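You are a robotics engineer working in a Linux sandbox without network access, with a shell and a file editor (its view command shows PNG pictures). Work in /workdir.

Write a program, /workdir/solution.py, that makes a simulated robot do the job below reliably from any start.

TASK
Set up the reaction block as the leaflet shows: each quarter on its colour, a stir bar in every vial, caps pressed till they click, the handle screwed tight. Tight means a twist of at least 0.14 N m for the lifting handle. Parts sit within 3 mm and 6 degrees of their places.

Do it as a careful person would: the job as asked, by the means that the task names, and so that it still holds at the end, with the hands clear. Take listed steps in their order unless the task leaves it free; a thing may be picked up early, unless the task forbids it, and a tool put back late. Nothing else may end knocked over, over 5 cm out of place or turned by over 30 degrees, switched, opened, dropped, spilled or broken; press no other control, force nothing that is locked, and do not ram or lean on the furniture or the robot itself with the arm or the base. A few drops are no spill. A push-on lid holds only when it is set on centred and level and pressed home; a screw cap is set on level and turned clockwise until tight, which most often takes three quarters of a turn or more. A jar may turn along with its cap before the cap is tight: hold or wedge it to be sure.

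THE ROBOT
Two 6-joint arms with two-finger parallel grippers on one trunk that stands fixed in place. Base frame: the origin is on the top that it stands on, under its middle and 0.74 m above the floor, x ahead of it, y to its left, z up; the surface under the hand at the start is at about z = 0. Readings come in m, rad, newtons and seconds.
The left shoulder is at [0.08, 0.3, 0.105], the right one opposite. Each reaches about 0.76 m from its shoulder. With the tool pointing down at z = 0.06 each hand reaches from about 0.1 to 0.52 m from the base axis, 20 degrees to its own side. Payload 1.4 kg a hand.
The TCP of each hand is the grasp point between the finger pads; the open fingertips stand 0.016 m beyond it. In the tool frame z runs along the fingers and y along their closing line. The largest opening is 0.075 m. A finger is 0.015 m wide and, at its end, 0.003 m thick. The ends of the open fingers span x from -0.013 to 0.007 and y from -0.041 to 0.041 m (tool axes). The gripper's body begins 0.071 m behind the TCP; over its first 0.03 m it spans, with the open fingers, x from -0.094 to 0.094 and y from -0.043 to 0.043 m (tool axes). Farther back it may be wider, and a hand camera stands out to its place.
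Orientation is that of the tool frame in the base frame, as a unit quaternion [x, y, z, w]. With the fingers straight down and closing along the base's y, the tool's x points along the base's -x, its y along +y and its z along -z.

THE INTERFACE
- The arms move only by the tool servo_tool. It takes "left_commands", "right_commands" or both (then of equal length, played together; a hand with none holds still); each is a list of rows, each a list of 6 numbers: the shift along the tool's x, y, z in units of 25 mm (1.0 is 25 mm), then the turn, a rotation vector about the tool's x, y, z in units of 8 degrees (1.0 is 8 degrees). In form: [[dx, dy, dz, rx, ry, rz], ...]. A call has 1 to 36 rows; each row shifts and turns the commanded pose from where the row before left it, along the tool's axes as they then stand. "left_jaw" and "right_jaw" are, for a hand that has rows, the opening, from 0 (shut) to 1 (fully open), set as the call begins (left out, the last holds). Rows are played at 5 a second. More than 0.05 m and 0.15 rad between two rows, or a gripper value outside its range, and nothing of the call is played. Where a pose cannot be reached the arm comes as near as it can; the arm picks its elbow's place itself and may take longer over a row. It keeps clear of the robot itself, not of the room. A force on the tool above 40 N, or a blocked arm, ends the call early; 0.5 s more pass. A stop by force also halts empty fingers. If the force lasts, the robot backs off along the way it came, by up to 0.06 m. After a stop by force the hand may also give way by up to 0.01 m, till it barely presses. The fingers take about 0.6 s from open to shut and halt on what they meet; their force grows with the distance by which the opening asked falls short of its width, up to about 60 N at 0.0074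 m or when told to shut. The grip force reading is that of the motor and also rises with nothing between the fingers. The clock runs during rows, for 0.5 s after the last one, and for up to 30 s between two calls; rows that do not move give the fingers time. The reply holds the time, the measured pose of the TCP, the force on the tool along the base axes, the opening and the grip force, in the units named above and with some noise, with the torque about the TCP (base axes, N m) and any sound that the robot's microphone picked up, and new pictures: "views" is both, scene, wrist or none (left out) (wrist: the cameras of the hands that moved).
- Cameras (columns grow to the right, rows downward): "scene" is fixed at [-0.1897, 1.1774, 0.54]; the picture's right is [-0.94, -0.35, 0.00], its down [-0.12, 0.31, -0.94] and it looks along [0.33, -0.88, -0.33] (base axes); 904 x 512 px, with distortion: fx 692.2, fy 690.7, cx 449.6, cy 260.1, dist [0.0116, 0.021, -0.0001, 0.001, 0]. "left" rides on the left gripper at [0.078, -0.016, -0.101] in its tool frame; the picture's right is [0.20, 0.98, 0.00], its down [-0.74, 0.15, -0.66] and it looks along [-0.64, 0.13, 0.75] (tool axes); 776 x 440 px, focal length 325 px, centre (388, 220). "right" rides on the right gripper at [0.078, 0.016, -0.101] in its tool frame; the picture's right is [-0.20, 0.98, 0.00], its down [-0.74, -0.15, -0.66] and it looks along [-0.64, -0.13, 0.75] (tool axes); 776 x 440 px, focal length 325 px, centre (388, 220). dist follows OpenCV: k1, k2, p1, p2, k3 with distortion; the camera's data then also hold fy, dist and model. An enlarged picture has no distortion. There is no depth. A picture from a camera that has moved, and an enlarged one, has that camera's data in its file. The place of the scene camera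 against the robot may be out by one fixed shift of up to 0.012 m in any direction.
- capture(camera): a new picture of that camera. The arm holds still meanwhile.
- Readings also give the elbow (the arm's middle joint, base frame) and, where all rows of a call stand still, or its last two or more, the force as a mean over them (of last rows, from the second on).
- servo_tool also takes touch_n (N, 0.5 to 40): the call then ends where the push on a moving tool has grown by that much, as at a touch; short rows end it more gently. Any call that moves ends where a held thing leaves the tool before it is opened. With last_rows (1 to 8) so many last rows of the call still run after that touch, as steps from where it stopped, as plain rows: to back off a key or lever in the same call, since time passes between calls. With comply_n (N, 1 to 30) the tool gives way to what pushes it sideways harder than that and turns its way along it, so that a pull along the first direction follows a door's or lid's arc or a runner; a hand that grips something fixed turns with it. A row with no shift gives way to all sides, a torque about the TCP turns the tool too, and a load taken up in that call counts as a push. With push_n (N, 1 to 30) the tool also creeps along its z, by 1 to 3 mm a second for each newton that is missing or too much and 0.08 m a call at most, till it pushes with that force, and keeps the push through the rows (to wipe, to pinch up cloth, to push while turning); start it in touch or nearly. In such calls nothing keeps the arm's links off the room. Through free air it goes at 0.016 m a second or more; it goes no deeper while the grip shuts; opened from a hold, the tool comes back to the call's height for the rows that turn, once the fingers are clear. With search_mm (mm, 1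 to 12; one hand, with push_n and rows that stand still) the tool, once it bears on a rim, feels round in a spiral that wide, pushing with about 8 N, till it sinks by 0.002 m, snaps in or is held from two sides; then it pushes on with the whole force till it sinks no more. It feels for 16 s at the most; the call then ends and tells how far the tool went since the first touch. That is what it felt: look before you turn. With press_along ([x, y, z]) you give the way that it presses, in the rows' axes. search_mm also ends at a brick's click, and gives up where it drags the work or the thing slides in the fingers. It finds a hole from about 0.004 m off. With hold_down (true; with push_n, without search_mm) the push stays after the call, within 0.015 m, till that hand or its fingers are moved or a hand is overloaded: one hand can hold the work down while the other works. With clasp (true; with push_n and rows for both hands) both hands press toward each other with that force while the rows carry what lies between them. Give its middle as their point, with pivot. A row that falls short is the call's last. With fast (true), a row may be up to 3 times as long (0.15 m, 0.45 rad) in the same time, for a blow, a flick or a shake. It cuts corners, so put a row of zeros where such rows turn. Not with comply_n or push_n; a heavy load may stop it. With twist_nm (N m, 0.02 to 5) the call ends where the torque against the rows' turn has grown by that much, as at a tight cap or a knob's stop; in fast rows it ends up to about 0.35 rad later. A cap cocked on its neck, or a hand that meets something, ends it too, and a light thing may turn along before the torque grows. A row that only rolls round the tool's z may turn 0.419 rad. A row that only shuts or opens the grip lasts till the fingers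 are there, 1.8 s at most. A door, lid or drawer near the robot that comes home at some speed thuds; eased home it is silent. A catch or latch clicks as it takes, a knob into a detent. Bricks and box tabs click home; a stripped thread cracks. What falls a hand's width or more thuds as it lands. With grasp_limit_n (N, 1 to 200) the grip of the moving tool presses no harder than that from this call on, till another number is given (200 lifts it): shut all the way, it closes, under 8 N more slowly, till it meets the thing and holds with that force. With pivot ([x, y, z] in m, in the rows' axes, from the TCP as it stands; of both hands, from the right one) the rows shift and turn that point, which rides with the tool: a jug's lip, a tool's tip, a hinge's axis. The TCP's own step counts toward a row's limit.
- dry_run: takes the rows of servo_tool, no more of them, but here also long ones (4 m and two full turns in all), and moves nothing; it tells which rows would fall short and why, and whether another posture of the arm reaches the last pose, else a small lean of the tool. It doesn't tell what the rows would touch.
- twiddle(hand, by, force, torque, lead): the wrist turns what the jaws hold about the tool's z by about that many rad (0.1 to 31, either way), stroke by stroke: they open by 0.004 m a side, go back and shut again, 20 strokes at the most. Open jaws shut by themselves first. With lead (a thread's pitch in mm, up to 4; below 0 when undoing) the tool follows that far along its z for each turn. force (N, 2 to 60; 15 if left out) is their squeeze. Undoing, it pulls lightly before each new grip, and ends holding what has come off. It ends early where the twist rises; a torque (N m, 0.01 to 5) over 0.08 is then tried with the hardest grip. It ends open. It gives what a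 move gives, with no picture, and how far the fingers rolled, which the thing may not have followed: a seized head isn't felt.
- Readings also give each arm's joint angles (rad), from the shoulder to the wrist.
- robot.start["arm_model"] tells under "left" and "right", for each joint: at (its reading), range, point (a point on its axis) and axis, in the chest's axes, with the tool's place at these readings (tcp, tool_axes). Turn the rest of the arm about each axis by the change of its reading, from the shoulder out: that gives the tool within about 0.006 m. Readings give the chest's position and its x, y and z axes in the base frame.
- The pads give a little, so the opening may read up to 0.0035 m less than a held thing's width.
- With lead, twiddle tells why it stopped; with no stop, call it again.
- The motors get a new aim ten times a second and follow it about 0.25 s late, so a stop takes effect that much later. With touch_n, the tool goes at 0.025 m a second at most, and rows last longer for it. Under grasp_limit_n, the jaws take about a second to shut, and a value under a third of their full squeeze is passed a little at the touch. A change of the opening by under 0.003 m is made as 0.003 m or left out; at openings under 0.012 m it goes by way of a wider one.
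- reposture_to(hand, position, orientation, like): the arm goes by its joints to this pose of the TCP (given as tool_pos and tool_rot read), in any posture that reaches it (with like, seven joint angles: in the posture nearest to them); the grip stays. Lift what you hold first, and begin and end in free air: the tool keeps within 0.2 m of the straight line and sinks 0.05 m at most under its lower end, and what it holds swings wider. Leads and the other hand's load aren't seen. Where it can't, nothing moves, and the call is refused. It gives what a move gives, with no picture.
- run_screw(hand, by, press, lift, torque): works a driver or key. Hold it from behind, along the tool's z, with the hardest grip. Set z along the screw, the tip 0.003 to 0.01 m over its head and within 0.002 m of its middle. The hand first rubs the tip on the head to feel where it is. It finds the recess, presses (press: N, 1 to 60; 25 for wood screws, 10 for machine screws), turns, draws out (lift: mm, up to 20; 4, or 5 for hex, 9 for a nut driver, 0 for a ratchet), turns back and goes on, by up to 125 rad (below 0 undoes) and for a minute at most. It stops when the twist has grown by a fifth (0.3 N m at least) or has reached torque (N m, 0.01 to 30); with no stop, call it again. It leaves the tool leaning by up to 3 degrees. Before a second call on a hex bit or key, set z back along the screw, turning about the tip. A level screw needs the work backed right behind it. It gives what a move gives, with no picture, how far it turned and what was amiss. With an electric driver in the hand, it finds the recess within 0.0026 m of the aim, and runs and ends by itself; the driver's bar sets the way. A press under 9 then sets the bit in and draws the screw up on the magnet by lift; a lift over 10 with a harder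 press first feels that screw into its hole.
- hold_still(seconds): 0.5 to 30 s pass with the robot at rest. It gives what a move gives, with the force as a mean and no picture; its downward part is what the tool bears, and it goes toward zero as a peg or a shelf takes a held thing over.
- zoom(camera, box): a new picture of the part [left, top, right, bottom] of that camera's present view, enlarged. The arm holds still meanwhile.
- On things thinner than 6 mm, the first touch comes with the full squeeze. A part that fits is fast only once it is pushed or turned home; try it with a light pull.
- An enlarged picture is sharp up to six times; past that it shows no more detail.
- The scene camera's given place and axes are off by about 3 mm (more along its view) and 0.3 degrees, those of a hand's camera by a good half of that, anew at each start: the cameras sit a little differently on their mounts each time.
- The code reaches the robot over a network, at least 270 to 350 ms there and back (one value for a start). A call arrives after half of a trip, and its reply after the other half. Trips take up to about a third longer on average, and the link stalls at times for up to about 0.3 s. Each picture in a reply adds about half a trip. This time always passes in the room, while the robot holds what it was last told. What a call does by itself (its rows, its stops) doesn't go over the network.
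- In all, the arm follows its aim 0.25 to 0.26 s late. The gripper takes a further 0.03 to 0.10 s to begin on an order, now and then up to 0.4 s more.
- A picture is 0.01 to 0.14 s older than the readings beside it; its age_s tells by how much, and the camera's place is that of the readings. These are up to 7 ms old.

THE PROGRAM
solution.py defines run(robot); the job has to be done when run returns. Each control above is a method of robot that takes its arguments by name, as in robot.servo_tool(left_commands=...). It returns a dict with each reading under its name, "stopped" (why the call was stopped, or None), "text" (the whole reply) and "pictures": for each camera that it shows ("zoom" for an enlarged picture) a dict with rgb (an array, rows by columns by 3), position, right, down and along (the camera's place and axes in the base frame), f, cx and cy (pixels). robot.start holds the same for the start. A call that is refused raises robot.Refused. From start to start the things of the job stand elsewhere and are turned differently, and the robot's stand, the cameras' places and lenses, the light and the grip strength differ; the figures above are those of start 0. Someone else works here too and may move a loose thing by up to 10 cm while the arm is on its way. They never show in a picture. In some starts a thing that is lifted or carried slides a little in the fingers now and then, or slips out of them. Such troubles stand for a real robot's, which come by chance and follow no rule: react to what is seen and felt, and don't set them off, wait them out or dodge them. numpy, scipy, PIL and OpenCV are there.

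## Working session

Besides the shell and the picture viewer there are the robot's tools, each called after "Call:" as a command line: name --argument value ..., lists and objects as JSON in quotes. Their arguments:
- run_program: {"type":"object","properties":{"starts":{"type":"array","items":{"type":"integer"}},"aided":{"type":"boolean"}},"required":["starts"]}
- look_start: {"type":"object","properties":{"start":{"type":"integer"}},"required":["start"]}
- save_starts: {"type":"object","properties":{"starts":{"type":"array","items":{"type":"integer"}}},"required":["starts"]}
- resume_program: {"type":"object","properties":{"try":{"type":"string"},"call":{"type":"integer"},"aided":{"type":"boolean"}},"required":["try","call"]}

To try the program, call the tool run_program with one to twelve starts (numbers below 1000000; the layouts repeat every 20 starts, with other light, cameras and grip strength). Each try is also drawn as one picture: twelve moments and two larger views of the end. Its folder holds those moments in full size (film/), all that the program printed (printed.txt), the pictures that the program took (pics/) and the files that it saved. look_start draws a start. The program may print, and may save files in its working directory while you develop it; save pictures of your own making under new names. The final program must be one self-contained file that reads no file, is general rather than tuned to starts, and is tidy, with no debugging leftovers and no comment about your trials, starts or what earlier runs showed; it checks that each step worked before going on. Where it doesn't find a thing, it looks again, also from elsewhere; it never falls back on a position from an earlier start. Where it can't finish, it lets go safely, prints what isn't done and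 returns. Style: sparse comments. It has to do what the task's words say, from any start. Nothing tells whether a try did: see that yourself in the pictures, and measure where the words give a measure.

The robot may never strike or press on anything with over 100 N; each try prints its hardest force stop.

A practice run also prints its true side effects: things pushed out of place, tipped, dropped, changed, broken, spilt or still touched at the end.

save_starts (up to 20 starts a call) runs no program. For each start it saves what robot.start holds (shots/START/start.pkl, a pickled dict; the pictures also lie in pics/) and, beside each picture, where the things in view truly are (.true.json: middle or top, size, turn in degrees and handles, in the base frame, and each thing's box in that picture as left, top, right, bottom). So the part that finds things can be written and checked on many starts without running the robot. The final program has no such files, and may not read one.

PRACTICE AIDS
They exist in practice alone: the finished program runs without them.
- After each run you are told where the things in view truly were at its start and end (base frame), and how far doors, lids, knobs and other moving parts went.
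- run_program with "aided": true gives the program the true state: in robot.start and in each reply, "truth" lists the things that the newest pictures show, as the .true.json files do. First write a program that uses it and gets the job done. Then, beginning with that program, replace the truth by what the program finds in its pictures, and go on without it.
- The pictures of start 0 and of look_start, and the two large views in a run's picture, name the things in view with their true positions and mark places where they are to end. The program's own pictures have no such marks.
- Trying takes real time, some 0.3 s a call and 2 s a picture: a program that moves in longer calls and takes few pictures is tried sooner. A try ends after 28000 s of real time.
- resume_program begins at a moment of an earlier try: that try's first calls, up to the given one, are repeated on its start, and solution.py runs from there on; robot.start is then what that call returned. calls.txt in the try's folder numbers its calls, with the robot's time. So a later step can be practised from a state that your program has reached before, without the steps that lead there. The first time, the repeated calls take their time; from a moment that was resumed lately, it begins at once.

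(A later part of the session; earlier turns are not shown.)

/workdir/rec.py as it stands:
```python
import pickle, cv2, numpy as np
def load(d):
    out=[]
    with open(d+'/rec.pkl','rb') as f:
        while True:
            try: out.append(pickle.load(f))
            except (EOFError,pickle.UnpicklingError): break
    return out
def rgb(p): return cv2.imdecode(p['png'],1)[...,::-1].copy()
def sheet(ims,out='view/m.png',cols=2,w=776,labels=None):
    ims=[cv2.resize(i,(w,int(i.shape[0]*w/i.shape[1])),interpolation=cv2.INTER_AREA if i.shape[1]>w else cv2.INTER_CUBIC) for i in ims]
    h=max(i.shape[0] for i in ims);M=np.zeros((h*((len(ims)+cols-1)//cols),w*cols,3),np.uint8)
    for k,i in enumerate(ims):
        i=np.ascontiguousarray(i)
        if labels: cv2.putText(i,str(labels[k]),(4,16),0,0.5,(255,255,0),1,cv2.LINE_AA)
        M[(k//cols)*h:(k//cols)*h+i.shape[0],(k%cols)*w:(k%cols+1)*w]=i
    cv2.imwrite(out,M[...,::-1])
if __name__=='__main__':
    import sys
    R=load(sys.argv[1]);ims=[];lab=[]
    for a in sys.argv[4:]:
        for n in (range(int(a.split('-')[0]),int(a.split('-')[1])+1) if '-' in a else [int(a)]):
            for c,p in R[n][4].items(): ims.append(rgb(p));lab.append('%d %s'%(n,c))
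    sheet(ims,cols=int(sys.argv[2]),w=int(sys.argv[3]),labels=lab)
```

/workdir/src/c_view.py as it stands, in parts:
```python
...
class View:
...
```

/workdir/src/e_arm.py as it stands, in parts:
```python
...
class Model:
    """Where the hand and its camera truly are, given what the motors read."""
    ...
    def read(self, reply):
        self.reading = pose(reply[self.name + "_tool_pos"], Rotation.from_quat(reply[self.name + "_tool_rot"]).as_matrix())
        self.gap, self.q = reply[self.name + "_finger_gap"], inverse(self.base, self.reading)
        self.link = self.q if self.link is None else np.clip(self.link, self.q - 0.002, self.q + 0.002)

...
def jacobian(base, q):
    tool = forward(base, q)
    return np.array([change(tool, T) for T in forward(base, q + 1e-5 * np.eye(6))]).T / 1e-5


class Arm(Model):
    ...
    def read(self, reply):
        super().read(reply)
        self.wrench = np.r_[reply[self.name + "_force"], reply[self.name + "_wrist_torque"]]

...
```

```bash
cd /workdir && cat > /tmp/z.py <<'E'
import sys;sys.path.insert(0,'/workdir')
from devlib import *
np.set_printoptions(precision=1)
for st in (3,10):
  L=pickle.load(open(f'runs/007_start{st}/log.pkl','rb'))
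  for h in ('left','right'):
    E=[e for e in L if e['arm']==h];base=Model(h).base
    for tag in ('far','near','again','again2','down','back'):
        X=np.array([e['err'] for e in E if e['tag']==tag]);print(st,h,tag,'mean',X.mean(0)*1e3,'rms',np.sqrt((X**2).mean(0))*1e3)
    D=np.array([e['cmd']-e['q'] for e in E]);S=np.array([e['sense'] for e in E]);M=np.array([e['q']-e['q0'] for e in E])
    tau=np.array([jacobian(base,e['q']).T@e['w'] for e in E])
    for j in range(6):
        k=np.polyfit(D[:,j],tau[:,j],1);up=M[:,j]>.002;dn=M[:,j]<-.002
        print('   j%d kp %.1f off %.2f res %.2f'%(j+1,k[0],k[1],np.std(tau[:,j]-np.polyval(k,D[:,j]))),'up',np.percentile(D[up,j],[10,50,90])*1e3 if up.any() else '','dn',np.percentile(D[dn,j],[10,50,90])*1e3 if dn.any() else '')
for e in [e for e in L if e['arm']=='left'][25:49]: print(e['tag'],e['sense'].astype(int),(e['cmd']-e['q'])*1e3,(e['q']-e['q0'])*1e3,e['err'][:3]*1e3)
E
python3 /tmp/z.py
```

```text
3 left far mean [-1.3 -0.7 -0.2 -1.7  4.   2.4] rms [1.5 0.9 0.7 4.4 5.1 3. ]
3 left near mean [ 0.  -0.2 -0.8  0.3  3.1  0.2] rms [0.7 0.9 2.1 2.3 6.4 2.4]
3 left again mean [-0.3 -0.2 -1.1 -0.5  2.6 -0. ] rms [0.7 0.6 1.5 2.5 4.6 2.5]
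3 left again2 mean [-0.4 -0.1 -1.   0.4  2.7  0.6] rms [0.7 0.6 1.6 2.4 4.7 3.4]
3 left down mean [-0.8 -0.7 -1.  -2.4  5.7 -0.6] rms [0.9 0.9 1.6 3.4 6.7 2.2]
3 left back mean [-0.2  0.3 -1.6  0.9  1.1  1.3] rms [0.4 0.7 2.1 2.5 4.2 2.9]
   j1 kp -50.8 off 0.10 res 0.24 up [3.6 5.7 7.8] dn [-6.1 -3.3 -1. ]
   j2 kp 25.4 off 0.12 res 0.59 up [ 4.9  7.7 13.5] dn [-16.7  -8.1  -5.5]
   j3 kp -101.3 off -0.14 res 0.97 up [ 1.1  7.2 14.1] dn [-18.1 -11.1  -5.6]
   j4 kp 44.7 off 0.07 res 0.87 up [ 1.9  6.7 13.4] dn [-16.6  -8.3  -3.1]
   j5 kp 0.3 off -0.01 res 0.17 up [-1.3  2.4  5.3] dn [-8.6 -4.8 -1.8]
   j6 kp -3.1 off -0.02 res 0.10 up [3.6 5.8 9. ] dn [-7.1 -4.6 -2. ]
3 right far mean [ 0.6  1.1  0.7 -1.3 -2.5 -2.1] rms [0.7 1.2 1.6 1.6 2.9 3.5]
3 right near mean [-0.1  0.2 -1.6 -0.4  2.7  0.8] rms [0.5 0.8 2.4 2.4 5.2 2.8]
3 right again mean [-0.3  0.1 -1.4 -0.   3.1 -0.7] rms [0.7 0.8 1.9 2.8 4.4 3.1]
3 right again2 mean [-0.2  0.1 -0.8  0.9  2.8 -0.1] rms [0.5 0.7 1.5 2.6 5.2 2.6]
3 right down mean [-0.   0.4 -1.3  1.   2.8 -0. ] rms [0.5 0.7 1.6 2.1 3.7 3.7]
3 right back mean [-0.4  0.7 -2.7  1.4  3.3  1.6] rms [0.7 1.  3.5 1.7 5.  4. ]
   j1 kp -44.6 off -0.05 res 0.22 up [0.3 3.4 6.3] dn [-9.  -6.6 -3.1]
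   j2 kp 18.2 off 0.20 res 0.65 up [ 4.2  7.2 11.7] dn [-13.7  -9.5  -5.6]
   j3 kp -109.7 off -0.46 res 0.85 up [ 2.3  7.1 11.1] dn [-19.  -11.6  -5.1]
   j4 kp 72.0 off -0.21 res 0.75 up [ 3.6  7.1 13.3] dn [-9.4 -4.5  0.3]
   j5 kp 4.0 off 0.01 res 0.15 up [2.2 5.  7.9] dn [-4.9 -2.8 -0.3]
   j6 kp -8.4 off -0.01 res 0.10 up [1.  3.6 6. ] dn [-7.2 -5.  -1.8]
10 left far mean [-0.3 -0.4  0.7 -0.6  1.   4. ] rms [0.5 0.5 1.5 1.2 4.6 6.8]
10 left near mean [-0.7 -0.  -0.9 -0.4  2.9  0.2] rms [0.9 0.4 1.6 2.6 6.  2.5]
10 left again mean [-0.3 -0.  -0.5 -0.1  0.7 -0.4] rms [0.5 0.5 1.1 2.7 3.2 2.7]
10 left again2 mean [-0.4 -0.  -0.3  0.5  1.1  1. ] rms [0.6 0.5 1.  3.1 3.5 3.9]
10 left down mean [-0.9 -0.2 -1.4 -1.4  5.1 -0.1] rms [1.  0.5 1.8 2.9 6.3 2.5]
10 left back mean [ 0.2 -0.4 -1.5 -1.   1.4 -1.7] rms [0.3 0.6 1.9 2.8 3.  5.2]
   j1 kp -43.2 off -0.03 res 0.23 up [3.3 4.9 6.9] dn [-6.6 -4.9 -2.6]
   j2 kp 18.7 off 0.17 res 0.59 up [ 4.7  7.4 12.8] dn [-12.4  -8.7  -2.6]
   j3 kp -114.0 off -0.20 res 0.83 up [-0.9  6.4  9.9] dn [-15.   -9.8  -6.6]
   j4 kp 52.1 off 0.10 res 0.77 up [ 1.8  5.9 11.8] dn [-12.2  -6.   -2.4]
   j5 kp 5.0 off 0.00 res 0.15 up [0.3 3.9 6.1] dn [-7.6 -4.1 -0.4]
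   j6 kp -6.6 off -0.00 res 0.10 up [1.3 4.4 7.1] dn [-7.6 -4.3 -1. ]
10 right far mean [-0.4  0.2  0.1 -1.6  2.5  1.4] rms [0.4 0.3 0.8 2.4 5.  1.7]
10 right near mean [-0.2  0.1 -1.2 -0.9  1.7  0.6] rms [0.5 0.7 2.3 2.6 6.3 2.6]
10 right again mean [-0.4 -0.1 -1.2  0.1  2.4  0.2] rms [0.5 0.4 1.9 2.  4.  2.9]
10 right again2 mean [-0.1  0.  -0.7 -0.   0.9 -0.5] rms [0.5 0.5 1.3 1.9 3.1 2.5]
10 right down mean [-0.8  0.3 -1.2  1.2  4.1  1.5] rms [0.9 0.7 1.6 2.1 4.8 3.5]
10 right back mean [-0.6  0.1 -2.3  0.1  2.1  0.4] rms [0.8 0.7 2.8 2.4 3.7 2. ]
   j1 kp -53.9 off -0.02 res 0.29 up [1.7 4.5 5.9] dn [-6.8 -4.4 -2.5]
   j2 kp 16.5 off 0.20 res 0.60 up [ 6.3  9.3 12.9] dn [-10.6  -8.5  -6.7]
   j3 kp -119.2 off -0.55 res 0.80 up [ 1.8  5.5 11. ] dn [-19.1 -13.8  -8.1]
   j4 kp 72.6 off -0.14 res 0.70 up [ 5.   9.4 14. ] dn [-10.2  -5.7  -2.9]
   j5 kp 5.7 off -0.01 res 0.16 up [1.4 4.6 8.6] dn [-6.2 -3.7 -0.3]
   j6 kp -8.1 off 0.01 res 0.10 up [3.4 5.8 9.4] dn [-7.7 -3.7 -1.1]
back [ 0  1 -1  1 -1  1] [-4.   3.5 -8.4  6.4 -4.2  0.4] [  -1.7   21.6 -140.2  119.3   -4.8    7.9] [ 0.5 -0.3 -0.9]
again [ 1 -1  0  0  1 -1] [  5.4 -10.6  -5.8   3.5   5.1  -7.6] [ 5.7 -2.9 -2.6  2.9  3.7 -6. ] [-0.   0.2  0.3]
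far [-1  1 -1 -1  1  1] [-6.   6.4 -9.2 -8.7  7.9  5.2] [-110.2  199.8 -135.1 -239.5   43.1  777.4] [-0.4 -0.2 -0.8]
near [-1 -1  1 -1  1 -1] [ -4.4 -12.7   6.3  -4.8   6.3  -7.6] [-5.3 -7.7 17.7 -8.1  3.2 -4.7] [ 0.3 -0.4 -2.3]
again [ 1 -1 -1  1  0 -1] [  5.4  -8.4 -12.5   8.3   4.7  -6.9] [ 5.4 -4.3 -0.2  0.9  1.6 -0.6] [-0.3  0.2 -0.8]
again2 [ 0  0 -1  1 -1  0] [  5.4  -6.2 -12.2   8.4  -5.7  -2.4] [-0.  -2.2 -0.4 -0.2 -2.7 -4.5] [-0.4 -0.3 -0.1]
near [ 1  1 -1  1 -1  1] [  4.9   7.5 -10.6   5.8  -4.1   5.1] [ 13.1  19.7 -21.3   5.3  -6.9  17.9] [-0.4 -0.1 -0.8]
again [ 0  0 -1 -1  1 -1] [ 5.   7.1 -7.7 -5.4  1.2 -2.2] [-0.1  0.4 -2.9 -2.8  7.8 -6.7] [0.2 0.9 0.3]
again2 [ 0 -1  1  1 -1  1] [ 3.  -9.2  9.   6.8 -2.3  3.6] [ 2.  -0.7  2.4  1.8 -9.6  8.2] [-0.1  0.4 -0.3]
near [-1  1 -1  1  1 -1] [-6.7  7.2 -7.4  3.6  6.  -8.1] [-22.9   8.4 -17.   10.3  12.1 -18.2] [-0.4  0.4  0. ]
again [-1 -1  1 -1  0 -1] [-4.1 -9.4  9.  -5.8  4.5 -7.8] [-2.7 -0.5  2.6 -4.6  1.5 -0.3] [ 0.2 -0.2 -0.2]
again2 [ 1  0  0  0 -1 -1] [ 6.3 -9.7  8.5 -5.8 -7.  -1.8] [ 4.8  0.3  0.5 -0.1 -1.5 -6. ] [ 0.  -0.4 -0.5]
near [ 1 -1  1 -1 -1  1] [ 6.  -9.3  2.8 -5.1 -5.6  6.5] [  8.2  -5.7  24.5 -14.5  -4.7  12.9] [-0.8 -0.4 -2.3]
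again [ 0 -1 -1  1  0  0] [ 3.9 -9.4 -6.4  0.1 -2.1  5.2] [ 2.1  0.1 -9.9  8.9 -3.5  1.3] [-0.8 -0.2 -0.2]
again2 [-1 -1  1 -1  1 -1] [-4.  -9.2  5.1 -6.6  3.1 -1.4] [-7.3 -0.2  7.6 -7.3  7.9 -7.4] [-0.8 -0.4 -1.6]
near [ 0 -1  1  1 -1  1] [ -3.3 -12.1   6.7   0.2  -3.1   2.8] [ -0.7 -17.2   8.5  17.6  -6.1   8.1] [-1.4 -0.7 -2.6]
again [ 0 -1 -1 -1  1 -1] [ -3.4  -6.4 -14.9  -4.4   2.   -7.5] [ 0.1 -5.7  2.6 -9.5  7.9 -3.7] [-0.7  0.4 -0.7]
again2 [ 0  1 -1  1 -1 -1] [ -3.1   9.1 -11.7   7.6  -3.4  -1. ] [-0.3  1.6 -3.2  2.1 -7.6 -6.6] [-0.4 -0.9 -0.8]
down [ 1  1  1 -1  1  1] [ 4.8 12.1  2.3 -3.1  6.   4.3] [  8.    3.9  40.  -45.7   2.1  11.1] [-0.9  0.2 -0.5]
down [-1  1  1 -1  0 -1] [-5.2  4.4  1.4 -4.8  5.6 -5.8] [ -5.2   5.3  43.2 -38.2   0.4  -4. ] [-1.1 -0.3 -3.5]
down [ 0 -1  1 -1  0  1] [ -3.5  -9.5   8.  -10.7   2.8   6.7] [ -1.7  -4.1  34.  -33.8   2.8   1.5] [-1.  -0.5 -1. ]
back [ 1  1 -1  1 -1  0] [  4.9  11.4 -15.   12.5  -3.1   5.2] [   6.8    3.4 -123.   110.5   -6.7    1.6] [ 0.  -0.2 -0.5]
again [-1  1 -1  1  1 -1] [ -6.4  13.4 -16.1  13.4  10.1  -9.4] [-4.  -2.   1.1 -0.9 -0.2  0.6] [-0.1 -0.2 -0.2]
down [-1  1  1 -1  1 -1] [ -5.9   4.4   8.6 -10.1   6.8  -4.3] [ -0.5   5.1  38.4 -30.6   3.3  -5.1] [-0.8 -0.2 -1.7]
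```

```bash
cd /workdir && cat > /tmp/z.py <<'E'
import sys;sys.path.insert(0,'/workdir')
from devlib import *
np.set_printoptions(precision=2)
L=pickle.load(open(f'runs/007_start3/log.pkl','rb'))
E=[e for e in L if e['arm']=='right']
for k in ('left_tool_pos','left_tool_rot','left_joint angles','left_force','left_wrist_torque','left_finger_gap'):
    X=np.array([e['r'][k] for e in E]);print(k,X.std(0)*1e3,'drift',(X[-10:].mean(0)-X[:10].mean(0))*1e3)
for h in ('left','right'):
  E=[e for e in L if e['arm']==h];base=Model(h).base
  Jr=np.array([e['r'][h+'_joint angles'] for e in E])[:,[0,1,3,4,5,6]];Q=np.array([e['q'] for e in E])
  for j in range(6):
    k=np.polyfit(Jr[:,j],Q[:,j],1);print(h,j,'%.4f %.4f res %.2f'%(k[0],k[1],np.std(Q[:,j]-np.polyval(k,Jr[:,j]))*1e3))
R=load('runs/006_start17');np.set_printoptions(precision=6)
for n in (43,44): print([[p[k] for k in ('position','right','along')] for p in R[n][4].values()])
E
python3 /tmp/z.py; cat shots/0/pics/000_left.json | tr -d ' \n'
```

```text
left_tool_pos [0.18 0.49 1.54] drift [-0.44  1.52  4.64]
left_tool_rot [0.41 0.73 0.5  1.65] drift [ 0.2 -2.   0.5  4.8]
left_joint angles [1.39 2.28 0.   1.25 0.99 0.47 0.5 ] drift [-4.2 -6.8  0.  -3.8  2.  -1.  -1. ]
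left_force [555.92 527.32 548.81] drift [-770.  460.  470.]
left_wrist_torque [17.72 20.78 18.62] drift [-11.  12.  -7.]
left_finger_gap 1.3877787807814457e-14 drift 0.0
left 0 -0.9991 -0.0003 res 0.69
left 1 1.0006 -0.0004 res 0.81
left 2 1.0000 0.0006 res 1.27
left 3 0.9997 -0.0002 res 1.26
left 4 0.9961 -1.5645 res 1.07
left 5 -1.0000 -0.0004 res 0.92
right 0 0.9987 0.0004 res 0.73
right 1 0.9992 -0.0003 res 0.95
right 2 0.9987 0.0026 res 1.38
right 3 1.0002 -0.0003 res 1.26
right 4 -0.9933 1.5598 res 1.01
right 5 1.0003 0.0007 res 1.00
[[array([0.2113, 0.0951, 0.2623]), array([ 0.6206,  0.7821, -0.0554]), array([ 0.633 , -0.5414, -0.5534])]]
[[array([0.2113, 0.0951, 0.2623]), array([ 0.6206,  0.7821, -0.0554]), array([ 0.633 , -0.5415, -0.5532])]]
{"position":[0.32,0.2801,0.2147],"right":[-0.2051,0.9787,-0.0],"down":[0.7569,0.1586,0.6339],"along":[0.6204,0.13,-0.7734],"f":325.4,"cx":388.0,"cy":220.0,"age_s":0.048}
```

```bash
cd /workdir && cat > /tmp/z.py <<'E'
import sys;sys.path.insert(0,'/workdir')
from devlib import *
import json
ims=[];near=[];far=[]
for st in range(20):
    s=pickle.load(open(f'shots/{st}/start.pkl','rb'));o=''
    for h in ('left','right'):
        a=Model(h);a.read(s);v=View(s['pictures'][h],a)
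        m=cv2.erode((~v.free).astype(np.uint8),np.ones((21,21)))>0;px=v.rgb[m].astype(float);px=px[px.mean(1)<np.percentile(px.mean(1),90)]
        c=px.mean(0);o+=' %s %s mount %s'%(c.round(0),c/c.mean(),v.mount[:3,3]*1e3)
        if h=='right': ims.append(np.clip(v.rgb*(c.mean()/c),0,255).astype(np.uint8)[:300,100:700])
    if st<8: print(st,o)
    th={}
    for c in ('left','right','scene'):
        for t in (lambda j:j if isinstance(j,list) else j['things'])(json.load(open(f'shots/{st}/pics/000_{c}.true.json'))):
            if 'centre' in t and 'board' not in t['name'] and 'stirrer' not in t['name']: th[t['name'],tuple(t['centre'])]=t
    for (n,c),t in th.items():
        r=min(np.hypot(c[0]-.06,c[1]-y) for y in (.3,-.3))
        if r<.17: near.append((round(r,3),st,n,c[:2],t['tilt']))
        if r>.47: far.append((round(r,3),st,n,c[:2],t['tilt']))
for e in sorted(near)[:22]+sorted(far)[-8:]: print(*e)
print(len(near))
sheet(ims,cols=5,w=380)
E
python3 /tmp/z.py
```

```text
0  [44. 44. 47.] [0.98 0.98 1.04] mount [ 76.96 -15.6  -98.64] [36. 36. 38.] [0.98 0.98 1.03] mount [  77.95   16.21 -100.83]
1  [51. 52. 54.] [0.97 1.   1.03] mount [ 78.61 -16.14 -99.55] [47. 48. 48.] [0.99 1.01 1.  ] mount [  77.48   15.46 -100.75]
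2  [55. 59. 62.] [0.94 1.01 1.05] mount [ 78.36 -15.78 -98.85] [57. 61. 61.] [0.96 1.02 1.03] mount [  77.66   15.36 -100.8 ]
3  [48. 47. 47.] [1.01 0.99 1.  ] mount [ 78.52 -16.84 -98.58] [55. 55. 56.] [1.   0.99 1.01] mount [  77.17   15.82 -100.46]
4  [70. 64. 58.] [1.09 1.   0.91] mount [ 77.53 -16.74 -99.19] [55. 51. 46.] [1.09 1.   0.91] mount [  77.17   16.56 -100.64]
5  [73. 73. 72.] [1.   1.01 0.99] mount [ 78.49 -16.6  -98.79] [58. 55. 53.] [1.05 1.   0.96] mount [  77.4    15.48 -101.08]
6  [74. 72. 68.] [1.04 1.01 0.95] mount [ 76.83 -16.4  -99.36] [61. 57. 53.] [1.07 1.   0.93] mount [  77.51   16.47 -100.8 ]
7  [45. 47. 49.] [0.96 1.   1.04] mount [ 76.79 -16.15 -98.94] [42. 45. 47.] [0.94 1.   1.05] mount [  77.62   16.71 -100.67]
0.093 0 vial cap (0.135, -0.245) 17
0.126 15 blue quarter block (0.185, 0.285) 0
0.127 15 short stir bar (0.185, -0.275) 0
0.13 19 vial cap (0.186, -0.333) 19
0.133 15 short stir bar (0.185, -0.345) 0
0.139 19 glass vial (0.198, -0.282) 0
0.139 19 yellow quarter block (0.191, 0.347) 0
0.151 15 green quarter block (0.148, 0.177) 0
0.157 15 short stir bar (0.185, -0.205) 0
0.49 4 glass vial (0.55, -0.282) 90
0.493 18 vial cap (0.506, -0.091) 17
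0.494 9 glass vial (0.484, -0.046) 0
0.504 18 glass vial (0.496, 0.047) 0
0.506 10 glass vial (0.477, -0.014) 0
0.511 2 glass vial (0.496, -0.034) 0
0.515 8 glass vial (0.498, -0.03) 0
0.525 10 glass vial (0.549, -0.11) 90
9
```

View /workdir/view/m.png

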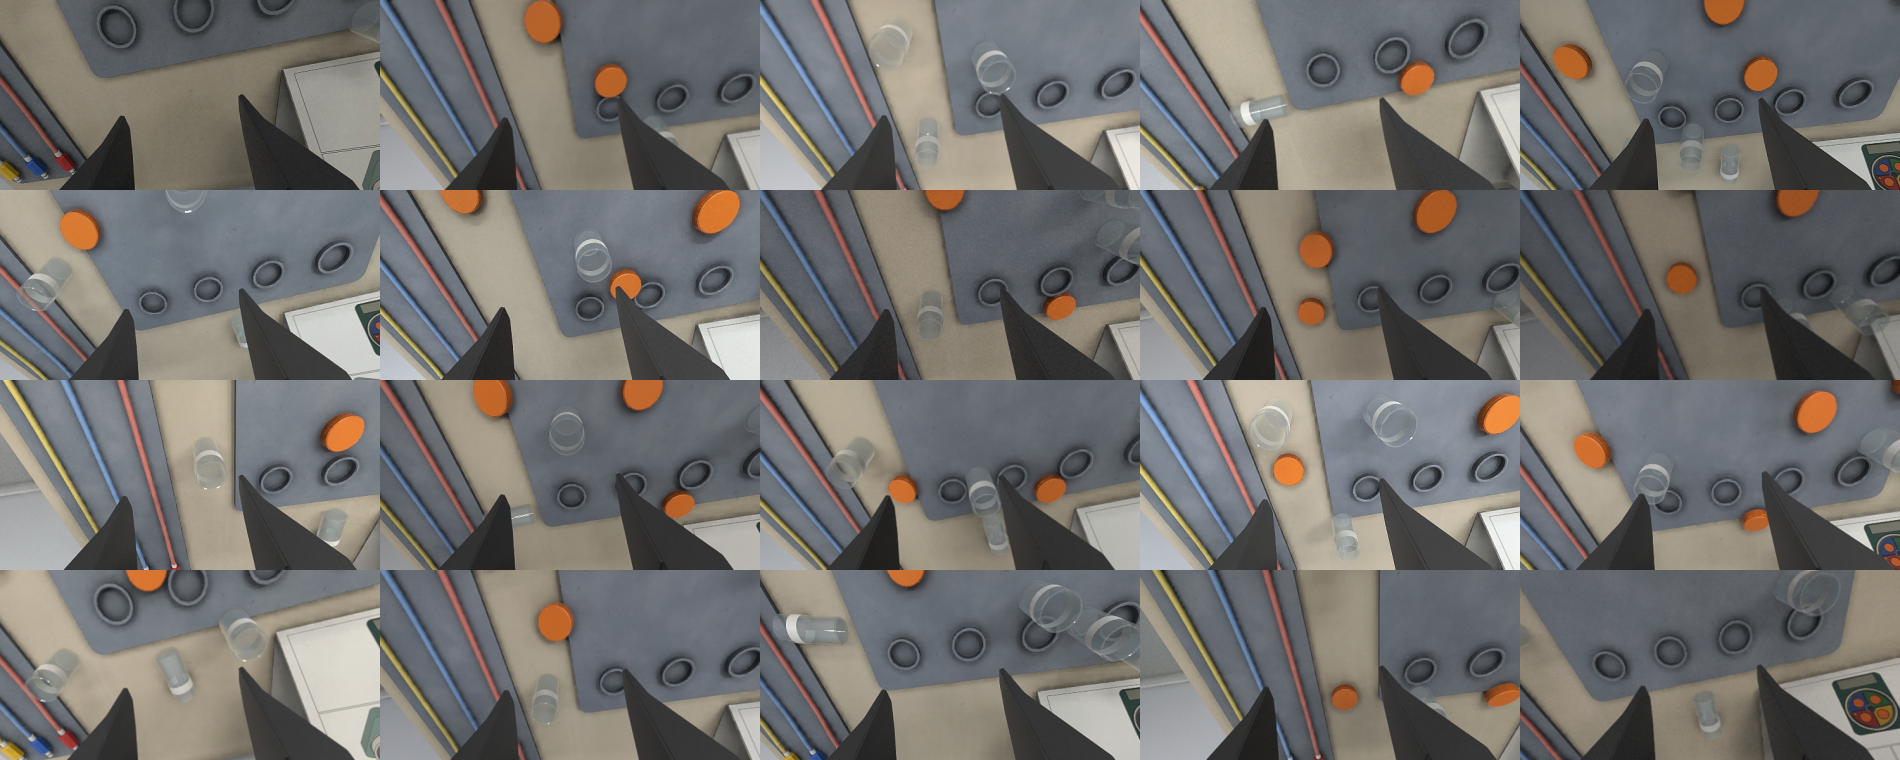

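```bash
cd /workdir && ls . src dev runs && cat build.sh && cat src/a_kin.py src/b_shapes.py
```

```text
.:
__pycache__
build.sh
dev
devlib.py
layouts.txt
mont.py
old
pics
rec.py
runs
shots
solution.py
src
start0
view

dev:
cal1.pkl
cal1.py
cal2.py
common.py
dims.pkl
dims.py
dims2.py
dims3.py
holder_dims.py
hviews.pkl
x_settle.py

runs:
002_start1
003_start10
004_start10
005_start10
005_start3
006_start11
006_start17
006_start19
006_start6
007_start10
007_start3

src:
a_kin.py
b_shapes.py
c_view.py
d_fit.py
dbg.py
e_arm.py
#!/bin/bash
# build.sh EXTRA... : concatenates src/[a-z]_*.py and the extras into solution.py
cd /workdir; cat src/[a-z]_*.py "$@" > solution.py; python3 -m py_compile solution.py && wc -l solution.py
import itertools

import cv2
import numpy as np
from scipy.spatial.transform import Rotation

DEG = np.pi / 180
EX, EY, EZ = np.eye(3)

# Arm joints: azimuth, shoulder, elbow, wrist pitch, wrist yaw, roll.
SHOULDER = (0.02, 0.1051)
UPPER, FORE, WRIST, TOOL = 0.264, (0.245, 0.06), 0.074, np.array([0.044, 0, 0.1663])
LOW = np.array([-2.5, -1.2, 0.72, -1.5, -1.45, -2.05])
HIGH = np.array([2.5, 2.0, 3.0, 1.536, 1.45, 2.05])
TOOL_AXES = np.array([[0.0, 0, 1], [0, 1, 0], [-1, 0, 0]])


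def unit(v):
    return v / np.maximum(np.linalg.norm(v, axis=-1, keepdims=True), 1e-12)


def norm(v):
    return np.linalg.norm(v, axis=-1)


def wrap(a):
    return (a + np.pi) % (2 * np.pi) - np.pi


def turn(v):
    return cv2.Rodrigues(np.asarray(v, float))[0]


def turn_of(R):
    return Rotation.from_matrix(R).as_rotvec()


def about(axis, angle):
    c, s = np.cos(angle), np.sin(angle)
    i, j = (axis + 1) % 3, (axis + 2) % 3
    R = np.zeros(np.shape(angle) + (3, 3))
    R[..., axis, axis] = 1
    R[..., i, i] = R[..., j, j] = c
    R[..., j, i], R[..., i, j] = s, -s
    return R


def pose(p=(0, 0, 0), R=np.eye(3)):
    T = np.zeros(np.broadcast_shapes(np.shape(p)[:-1], np.shape(R)[:-2]) + (4, 4))
    T[..., :3, :3], T[..., :3, 3], T[..., 3, 3] = R, p, 1
    return T


def inv(T):
    return np.linalg.inv(T)


def put(T, P):
    return P @ np.swapaxes(T[..., :3, :3], -1, -2) + (T[..., None, :3, 3] if T.ndim > 2 else T[:3, 3])


def shifted(T, d):
    T = T.copy()
    T[..., :3, 3] += d
    return T


def nudged(T, x):
    return pose(T[:3, 3] + x[:3], turn(x[3:]) @ T[:3, :3])


def change(A, B):
    return np.r_[B[:3, 3] - A[:3, 3], turn_of(B[:3, :3] @ A[:3, :3].T)]


def yaw_of(T):
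    return np.arctan2(T[1, 0], T[0, 0])


def tilt_of(T):
    return np.arccos(np.clip(T[2, 2], -1, 1))


def heading(a):
    return np.stack([np.cos(a), np.sin(a), 0 * a], -1)


def links(base, q):
    """Poses of upper arm, forearm, wrist link and tool for joint angles q (..., 6)."""
    q = np.asarray(q, float)
    Z = about(2, q[..., 0])
    upper = pose(base + Z @ [SHOULDER[0], 0, SHOULDER[1]], Z @ about(1, q[..., 1]))
    fore = upper @ pose([0, 0, UPPER], about(1, q[..., 2] - np.pi / 2))
    wrist = fore @ pose([FORE[0], 0, FORE[1]], about(1, q[..., 3]))
    hand = wrist @ pose([WRIST, 0, 0], about(2, q[..., 4]) @ about(0, q[..., 5]))
    return upper, fore, wrist, hand @ pose(TOOL_AXES @ TOOL, TOOL_AXES)


def forward(base, q):
    return links(base, q)[3]


def inverse(base, T):
    W = T[..., :3, 3] - T[..., :3, :3] @ TOOL - base
    azimuth = np.arctan2(W[..., 1], W[..., 0])
    M = about(2, -azimuth) @ T[..., :3, :3] @ TOOL_AXES.T
    pitch = np.arctan2(-M[..., 2, 0], M[..., 0, 0])
    r = np.hypot(W[..., 0], W[..., 1]) - SHOULDER[0] - WRIST * np.cos(pitch)
    h = W[..., 2] - SHOULDER[1] + WRIST * np.sin(pitch)
    fore = np.hypot(*FORE)
    bend = np.arccos(np.clip((r * r + h * h - UPPER ** 2 - fore ** 2) / (2 * UPPER * fore), -1, 1))
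    shoulder = np.arctan2(r, h) - np.arctan2(fore * np.sin(bend), UPPER + fore * np.cos(bend))
    elbow = bend + np.arctan2(FORE[1], FORE[0])
    return np.stack([azimuth, shoulder, elbow, wrap(pitch - shoulder - elbow + np.pi / 2),
                     np.arcsin(np.clip(M[..., 1, 0], -1, 1)), np.arctan2(-M[..., 1, 2], M[..., 1, 1])], -1)


def leeway(q):
    return np.minimum(q - LOW, HIGH - q).min(-1)


def aimed(base, p, tilt=0.0, roll=0.0, side=0.0):
    """Tool pose at p, leaning away from the arm's base by tilt and to its left by side."""
    Z = about(2, np.arctan2(p[1] - base[1], p[0] - base[0]))
    return pose(p, Z @ about(1, -tilt) @ about(0, side) @ np.diag([-1.0, 1, -1]) @ about(2, roll))




def radius(P):
    return np.hypot(P[..., 0], P[..., 1])


def tube(P, inner, outer, low, high):
    r = radius(P)
    d = np.maximum(r - outer, np.maximum(low - P[..., 2], P[..., 2] - high))
    return np.maximum(d, inner - r) if inner else d


def block(P, low, high):
    return np.maximum(np.subtract(low, P), P - high).max(-1)


def circle(r, z, n, face, paint, centre=(0, 0), start=0.0, span=2 * np.pi):
    """An edge: points, tangents, the way (outward, upward) in which its face lies, and that face's paint."""
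    a = start + (np.arange(n) + 0.5) * span / n
    return heading(a) * r + [*centre, z], heading(a + np.pi / 2), heading(a) * face[0] + EZ * face[1], paint


def line(a, b, n, face, paint):
    a, b = np.array(a, float), np.array(b, float)
    return a + (b - a) * np.linspace(0.08, 0.92, n)[:, None], np.tile(unit(b - a), (n, 1)), np.tile(face, (n, 1)), paint


def flanks(eye, r, low, high, n, paint):
    a, half = np.arctan2(eye[1], eye[0]), np.arccos(min(1.0, r / max(radius(eye), 1e-6)))
    return [line(d * r + low * EZ, d * r + high * EZ, n, -d, paint) for d in heading(np.array([a - half, a + half]))]


INWARD, OUTWARD, UPWARD, DOWNWARD = (-1, 0), (1, 0), (0, 1), (0, -1)
QUADRANT = {"yellow": 0, "green": np.pi / 2, "blue": np.pi, "red": -np.pi / 2}
PLATE, FLOOR, RIM, POST, STUD = 0.066, 0.072, 0.084, 0.106, 0.118
PITCH_CIRCLE = 0.037


class Shape:
    opaque, symmetric, paint = True, True, "steel"
    outer, height = 0.0, 0.0

    def __init__(self, paint=None):
        self.paint = paint or self.paint
        self.middle = EZ * self.height / 2
        self.bound = np.hypot(self.outer, self.height / 2)


class Stirrer(Shape):
    outer, height, symmetric = 0.15, STUD, False

    def edges(self, eye):
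        dots = [circle(0.013, FLOOR, 28, INWARD, c, 0.036 * heading(a + np.pi / 4)[:2]) for c, a in QUADRANT.items()]
        return dots + [circle(0.062, RIM - 0.002, 40, OUTWARD, "steel"), circle(0.066, RIM - 0.0003, 40, INWARD, "steel"),
                       circle(0.008, POST - 0.001, 12, INWARD, "steel"), circle(0.002, STUD, 8, INWARD, "steel"),
                       *flanks(eye, 0.008, FLOOR + 0.012, POST, 6, "steel")]

    def distance(self, P):
        rim = np.maximum(tube(P, 0.062, 0.066, PLATE, RIM), (P[..., 2] - RIM + 0.064 - radius(P)) * 0.707)
        ribs = np.maximum(tube(P, 0, 0.062, PLATE, FLOOR + 0.008), np.minimum(abs(P[..., 0]), abs(P[..., 1])) - 0.0015)
        return np.minimum.reduce([block(P, (-0.125, -0.08, -0.1), (0.081, 0.08, 0.056)), tube(P, 0, 0.077, 0.05, PLATE),
                                  tube(P, 0, 0.066, 0.05, FLOOR), rim, ribs, tube(P, 0, 0.008, FLOOR, POST), tube(P, 0, 0.003, POST, STUD)])


class Ring(Shape):
    inner, outer, height, paint = 0.0666, 0.075, 0.028, "white"

    def edges(self, eye):
        return [circle(self.outer, 0.0275, 48, INWARD, "white"), circle(self.outer, 0.001, 48, UPWARD, "white"),
                circle(self.inner, 0.026, 48, OUTWARD, "white"), circle(self.inner, 0.0017, 48, UPWARD, "white"),
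                *flanks(eye, self.outer, 0, self.height, 4, "white")]

    def distance(self, P):
        return np.maximum(tube(P, self.inner, self.outer, 0, self.height), (P[..., 2] - 0.026 + self.inner - radius(P)) * 0.707)


class Quarter(Shape):
    """Its origin lies under the vial hole, its x points away from the holder's axis."""
    outer, height, symmetric = 0.044, 0.034, False
    arc, flat, nose, bore, depth = 0.0609, 0.0019, 0.0095, 0.01425, 0.028
    socket = np.array([0.0061, -0.0298])

    def corners(self):
        far, near = np.sqrt(self.arc ** 2 - self.flat ** 2), self.nose * np.sqrt(2) - self.flat
        P = np.array([[near, self.flat, 0], [far, self.flat, 0], [self.flat, far, 0], [self.flat, near, 0]])
        return P @ about(2, np.pi / 4) - EX * PITCH_CIRCLE

    def edges(self, eye):
        C, top, half, paint = self.corners() + EZ * 0.0003, EZ * 0.0333, np.pi / 4 - np.arcsin(self.flat / self.arc), self.paint
        out = [circle(self.arc, z, 14, face, paint, (-PITCH_CIRCLE, 0), -half, 2 * half) for z, face in ((0.0003, UPWARD), (0.0336, INWARD))]
        out += [circle(self.bore, 0.0325, 24, OUTWARD, paint)]
        for i, j, n in ((0, 1, 10), (2, 3, 10), (3, 0, 3)):
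            out += [line(C[i], C[j], n, EZ, paint), line(C[i] + top, C[j] + top, n, np.cross(EZ, unit(C[j] - C[i])), paint)]
        out += [line(c, c + top, 5, -unit(c), paint) for c in C]
        if paint == "red":
            out += [circle(0.0025, 0.0325, 10, OUTWARD, paint, self.socket)]
        return out

    def distance(self, P):
        Q = P + EX * PITCH_CIRCLE
        body = np.maximum.reduce([tube(Q, 0, self.arc, 0, 0.0336), self.nose - Q[..., 0], self.flat - (Q[..., 0] - abs(Q[..., 1])) * 0.7071])
        r = np.minimum(radius(P) - self.bore, radius(P[..., :2] - self.socket) - 0.0025 if self.paint == "red" else 1)
        hole = np.minimum(r, (r + 0.0325 - P[..., 2]) * 0.707)
        return np.maximum(body, -np.maximum(hole, self.height - self.depth - P[..., 2]))


class Handle(Shape):
    outer, height, shaft, neck, paint = 0.014, 0.074, 0.007, 0.055, "black"

    def edges(self, eye):
        return [circle(0.0118, 0.073, 20, INWARD, "black"), circle(0.013, self.neck, 24, UPWARD, "black"),
                circle(self.shaft, 0, 20, UPWARD, "steel"), circle(self.shaft, 0.0126, 20, UPWARD, "steel"),
                *flanks(eye, 0.0135, self.neck, self.height, 5, "black"), *flanks(eye, self.shaft, 0, self.neck, 14, "steel")]

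    def distance(self, P):
        return np.minimum(tube(P, 0, self.shaft, 0, self.height), tube(P, 0, 0.0132, self.neck, 0.073))


class Probe(Shape):
    outer, height, rod, neck, paint = 0.0065, 0.1, 0.002, 0.0768, "orange"

    def edges(self, eye):
        return [circle(self.outer, 0.098, 16, INWARD, "orange"), circle(self.outer, self.neck, 16, UPWARD, "orange"),
                *flanks(eye, self.outer, self.neck, self.height, 8, "orange"), *flanks(eye, self.rod, 0, self.neck, 18, "steel")]

    def distance(self, P):
        return np.minimum(tube(P, 0, self.rod, 0, self.height), tube(P, 0, self.outer, self.neck, 0.098))


class Vial(Shape):
    outer, height, label, opaque, paint = 0.013, 0.062, (0.039, 0.049), False, "label"

    def edges(self, eye):
        return [circle(0.0133, self.label[0], 28, UPWARD, "label"), circle(0.0133, self.label[1], 28, DOWNWARD, "label"),
                circle(self.outer, self.height, 20, INWARD, "steel"), circle(0.012, 0, 20, INWARD, "steel"),
                *flanks(eye, 0.0133, *self.label, 4, "label"), *flanks(eye, self.outer, 0, self.height, 12, "steel")]

    def distance(self, P):
        return tube(P, 0, self.outer, 0, self.height)


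class Cap(Shape):
    outer, height, paint = 0.0169, 0.012, "orange"

    def edges(self, eye):
        return [circle(self.outer, 0.0108, 28, INWARD, "orange"), circle(self.outer, 0.0003, 28, UPWARD, "orange"),
                *flanks(eye, self.outer, 0, self.height, 3, "orange")]

    def distance(self, P):
        return np.maximum(tube(P, 0, self.outer, 0, self.height), (radius(P) - self.outer + P[..., 2] - 0.0108) * 0.707)


class Bar(Shape):
    """A short rod along z, like the others, but found lying."""
    outer, height, paint = 0.0035, 0.018, "label"

    def edges(self, eye):
        return [circle(0.0022, 0, 10, UPWARD, "label"), circle(0.0022, self.height, 10, DOWNWARD, "label"),
                *flanks(eye, 0.0034, 0.002, self.height - 0.002, 8, "label")]

    def distance(self, P):
        return tube(P, 0, self.outer, 0, self.height)


def doubts(shift, lean, spin=None, rise=None, R=np.eye(3)):
    S = np.diag(np.array([shift, shift, rise or shift, lean, lean, spin or lean]) ** 2)
    B = np.kron(np.eye(2), R)
    return B @ S @ B.T


class Part:
    def __init__(self, shape, T, doubt=None):
        self.shape, self.T, self.holder, self.grip, self.seated = shape, T, None, None, False
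        self.doubt = doubts(0.004, 3 * DEG) if doubt is None else doubt

    def pose_in(self, view):
        return view.tool @ self.grip if self.holder is view.arm else self.T

    def nudge(self, x):
        self.T = nudged(self.T, x)
```

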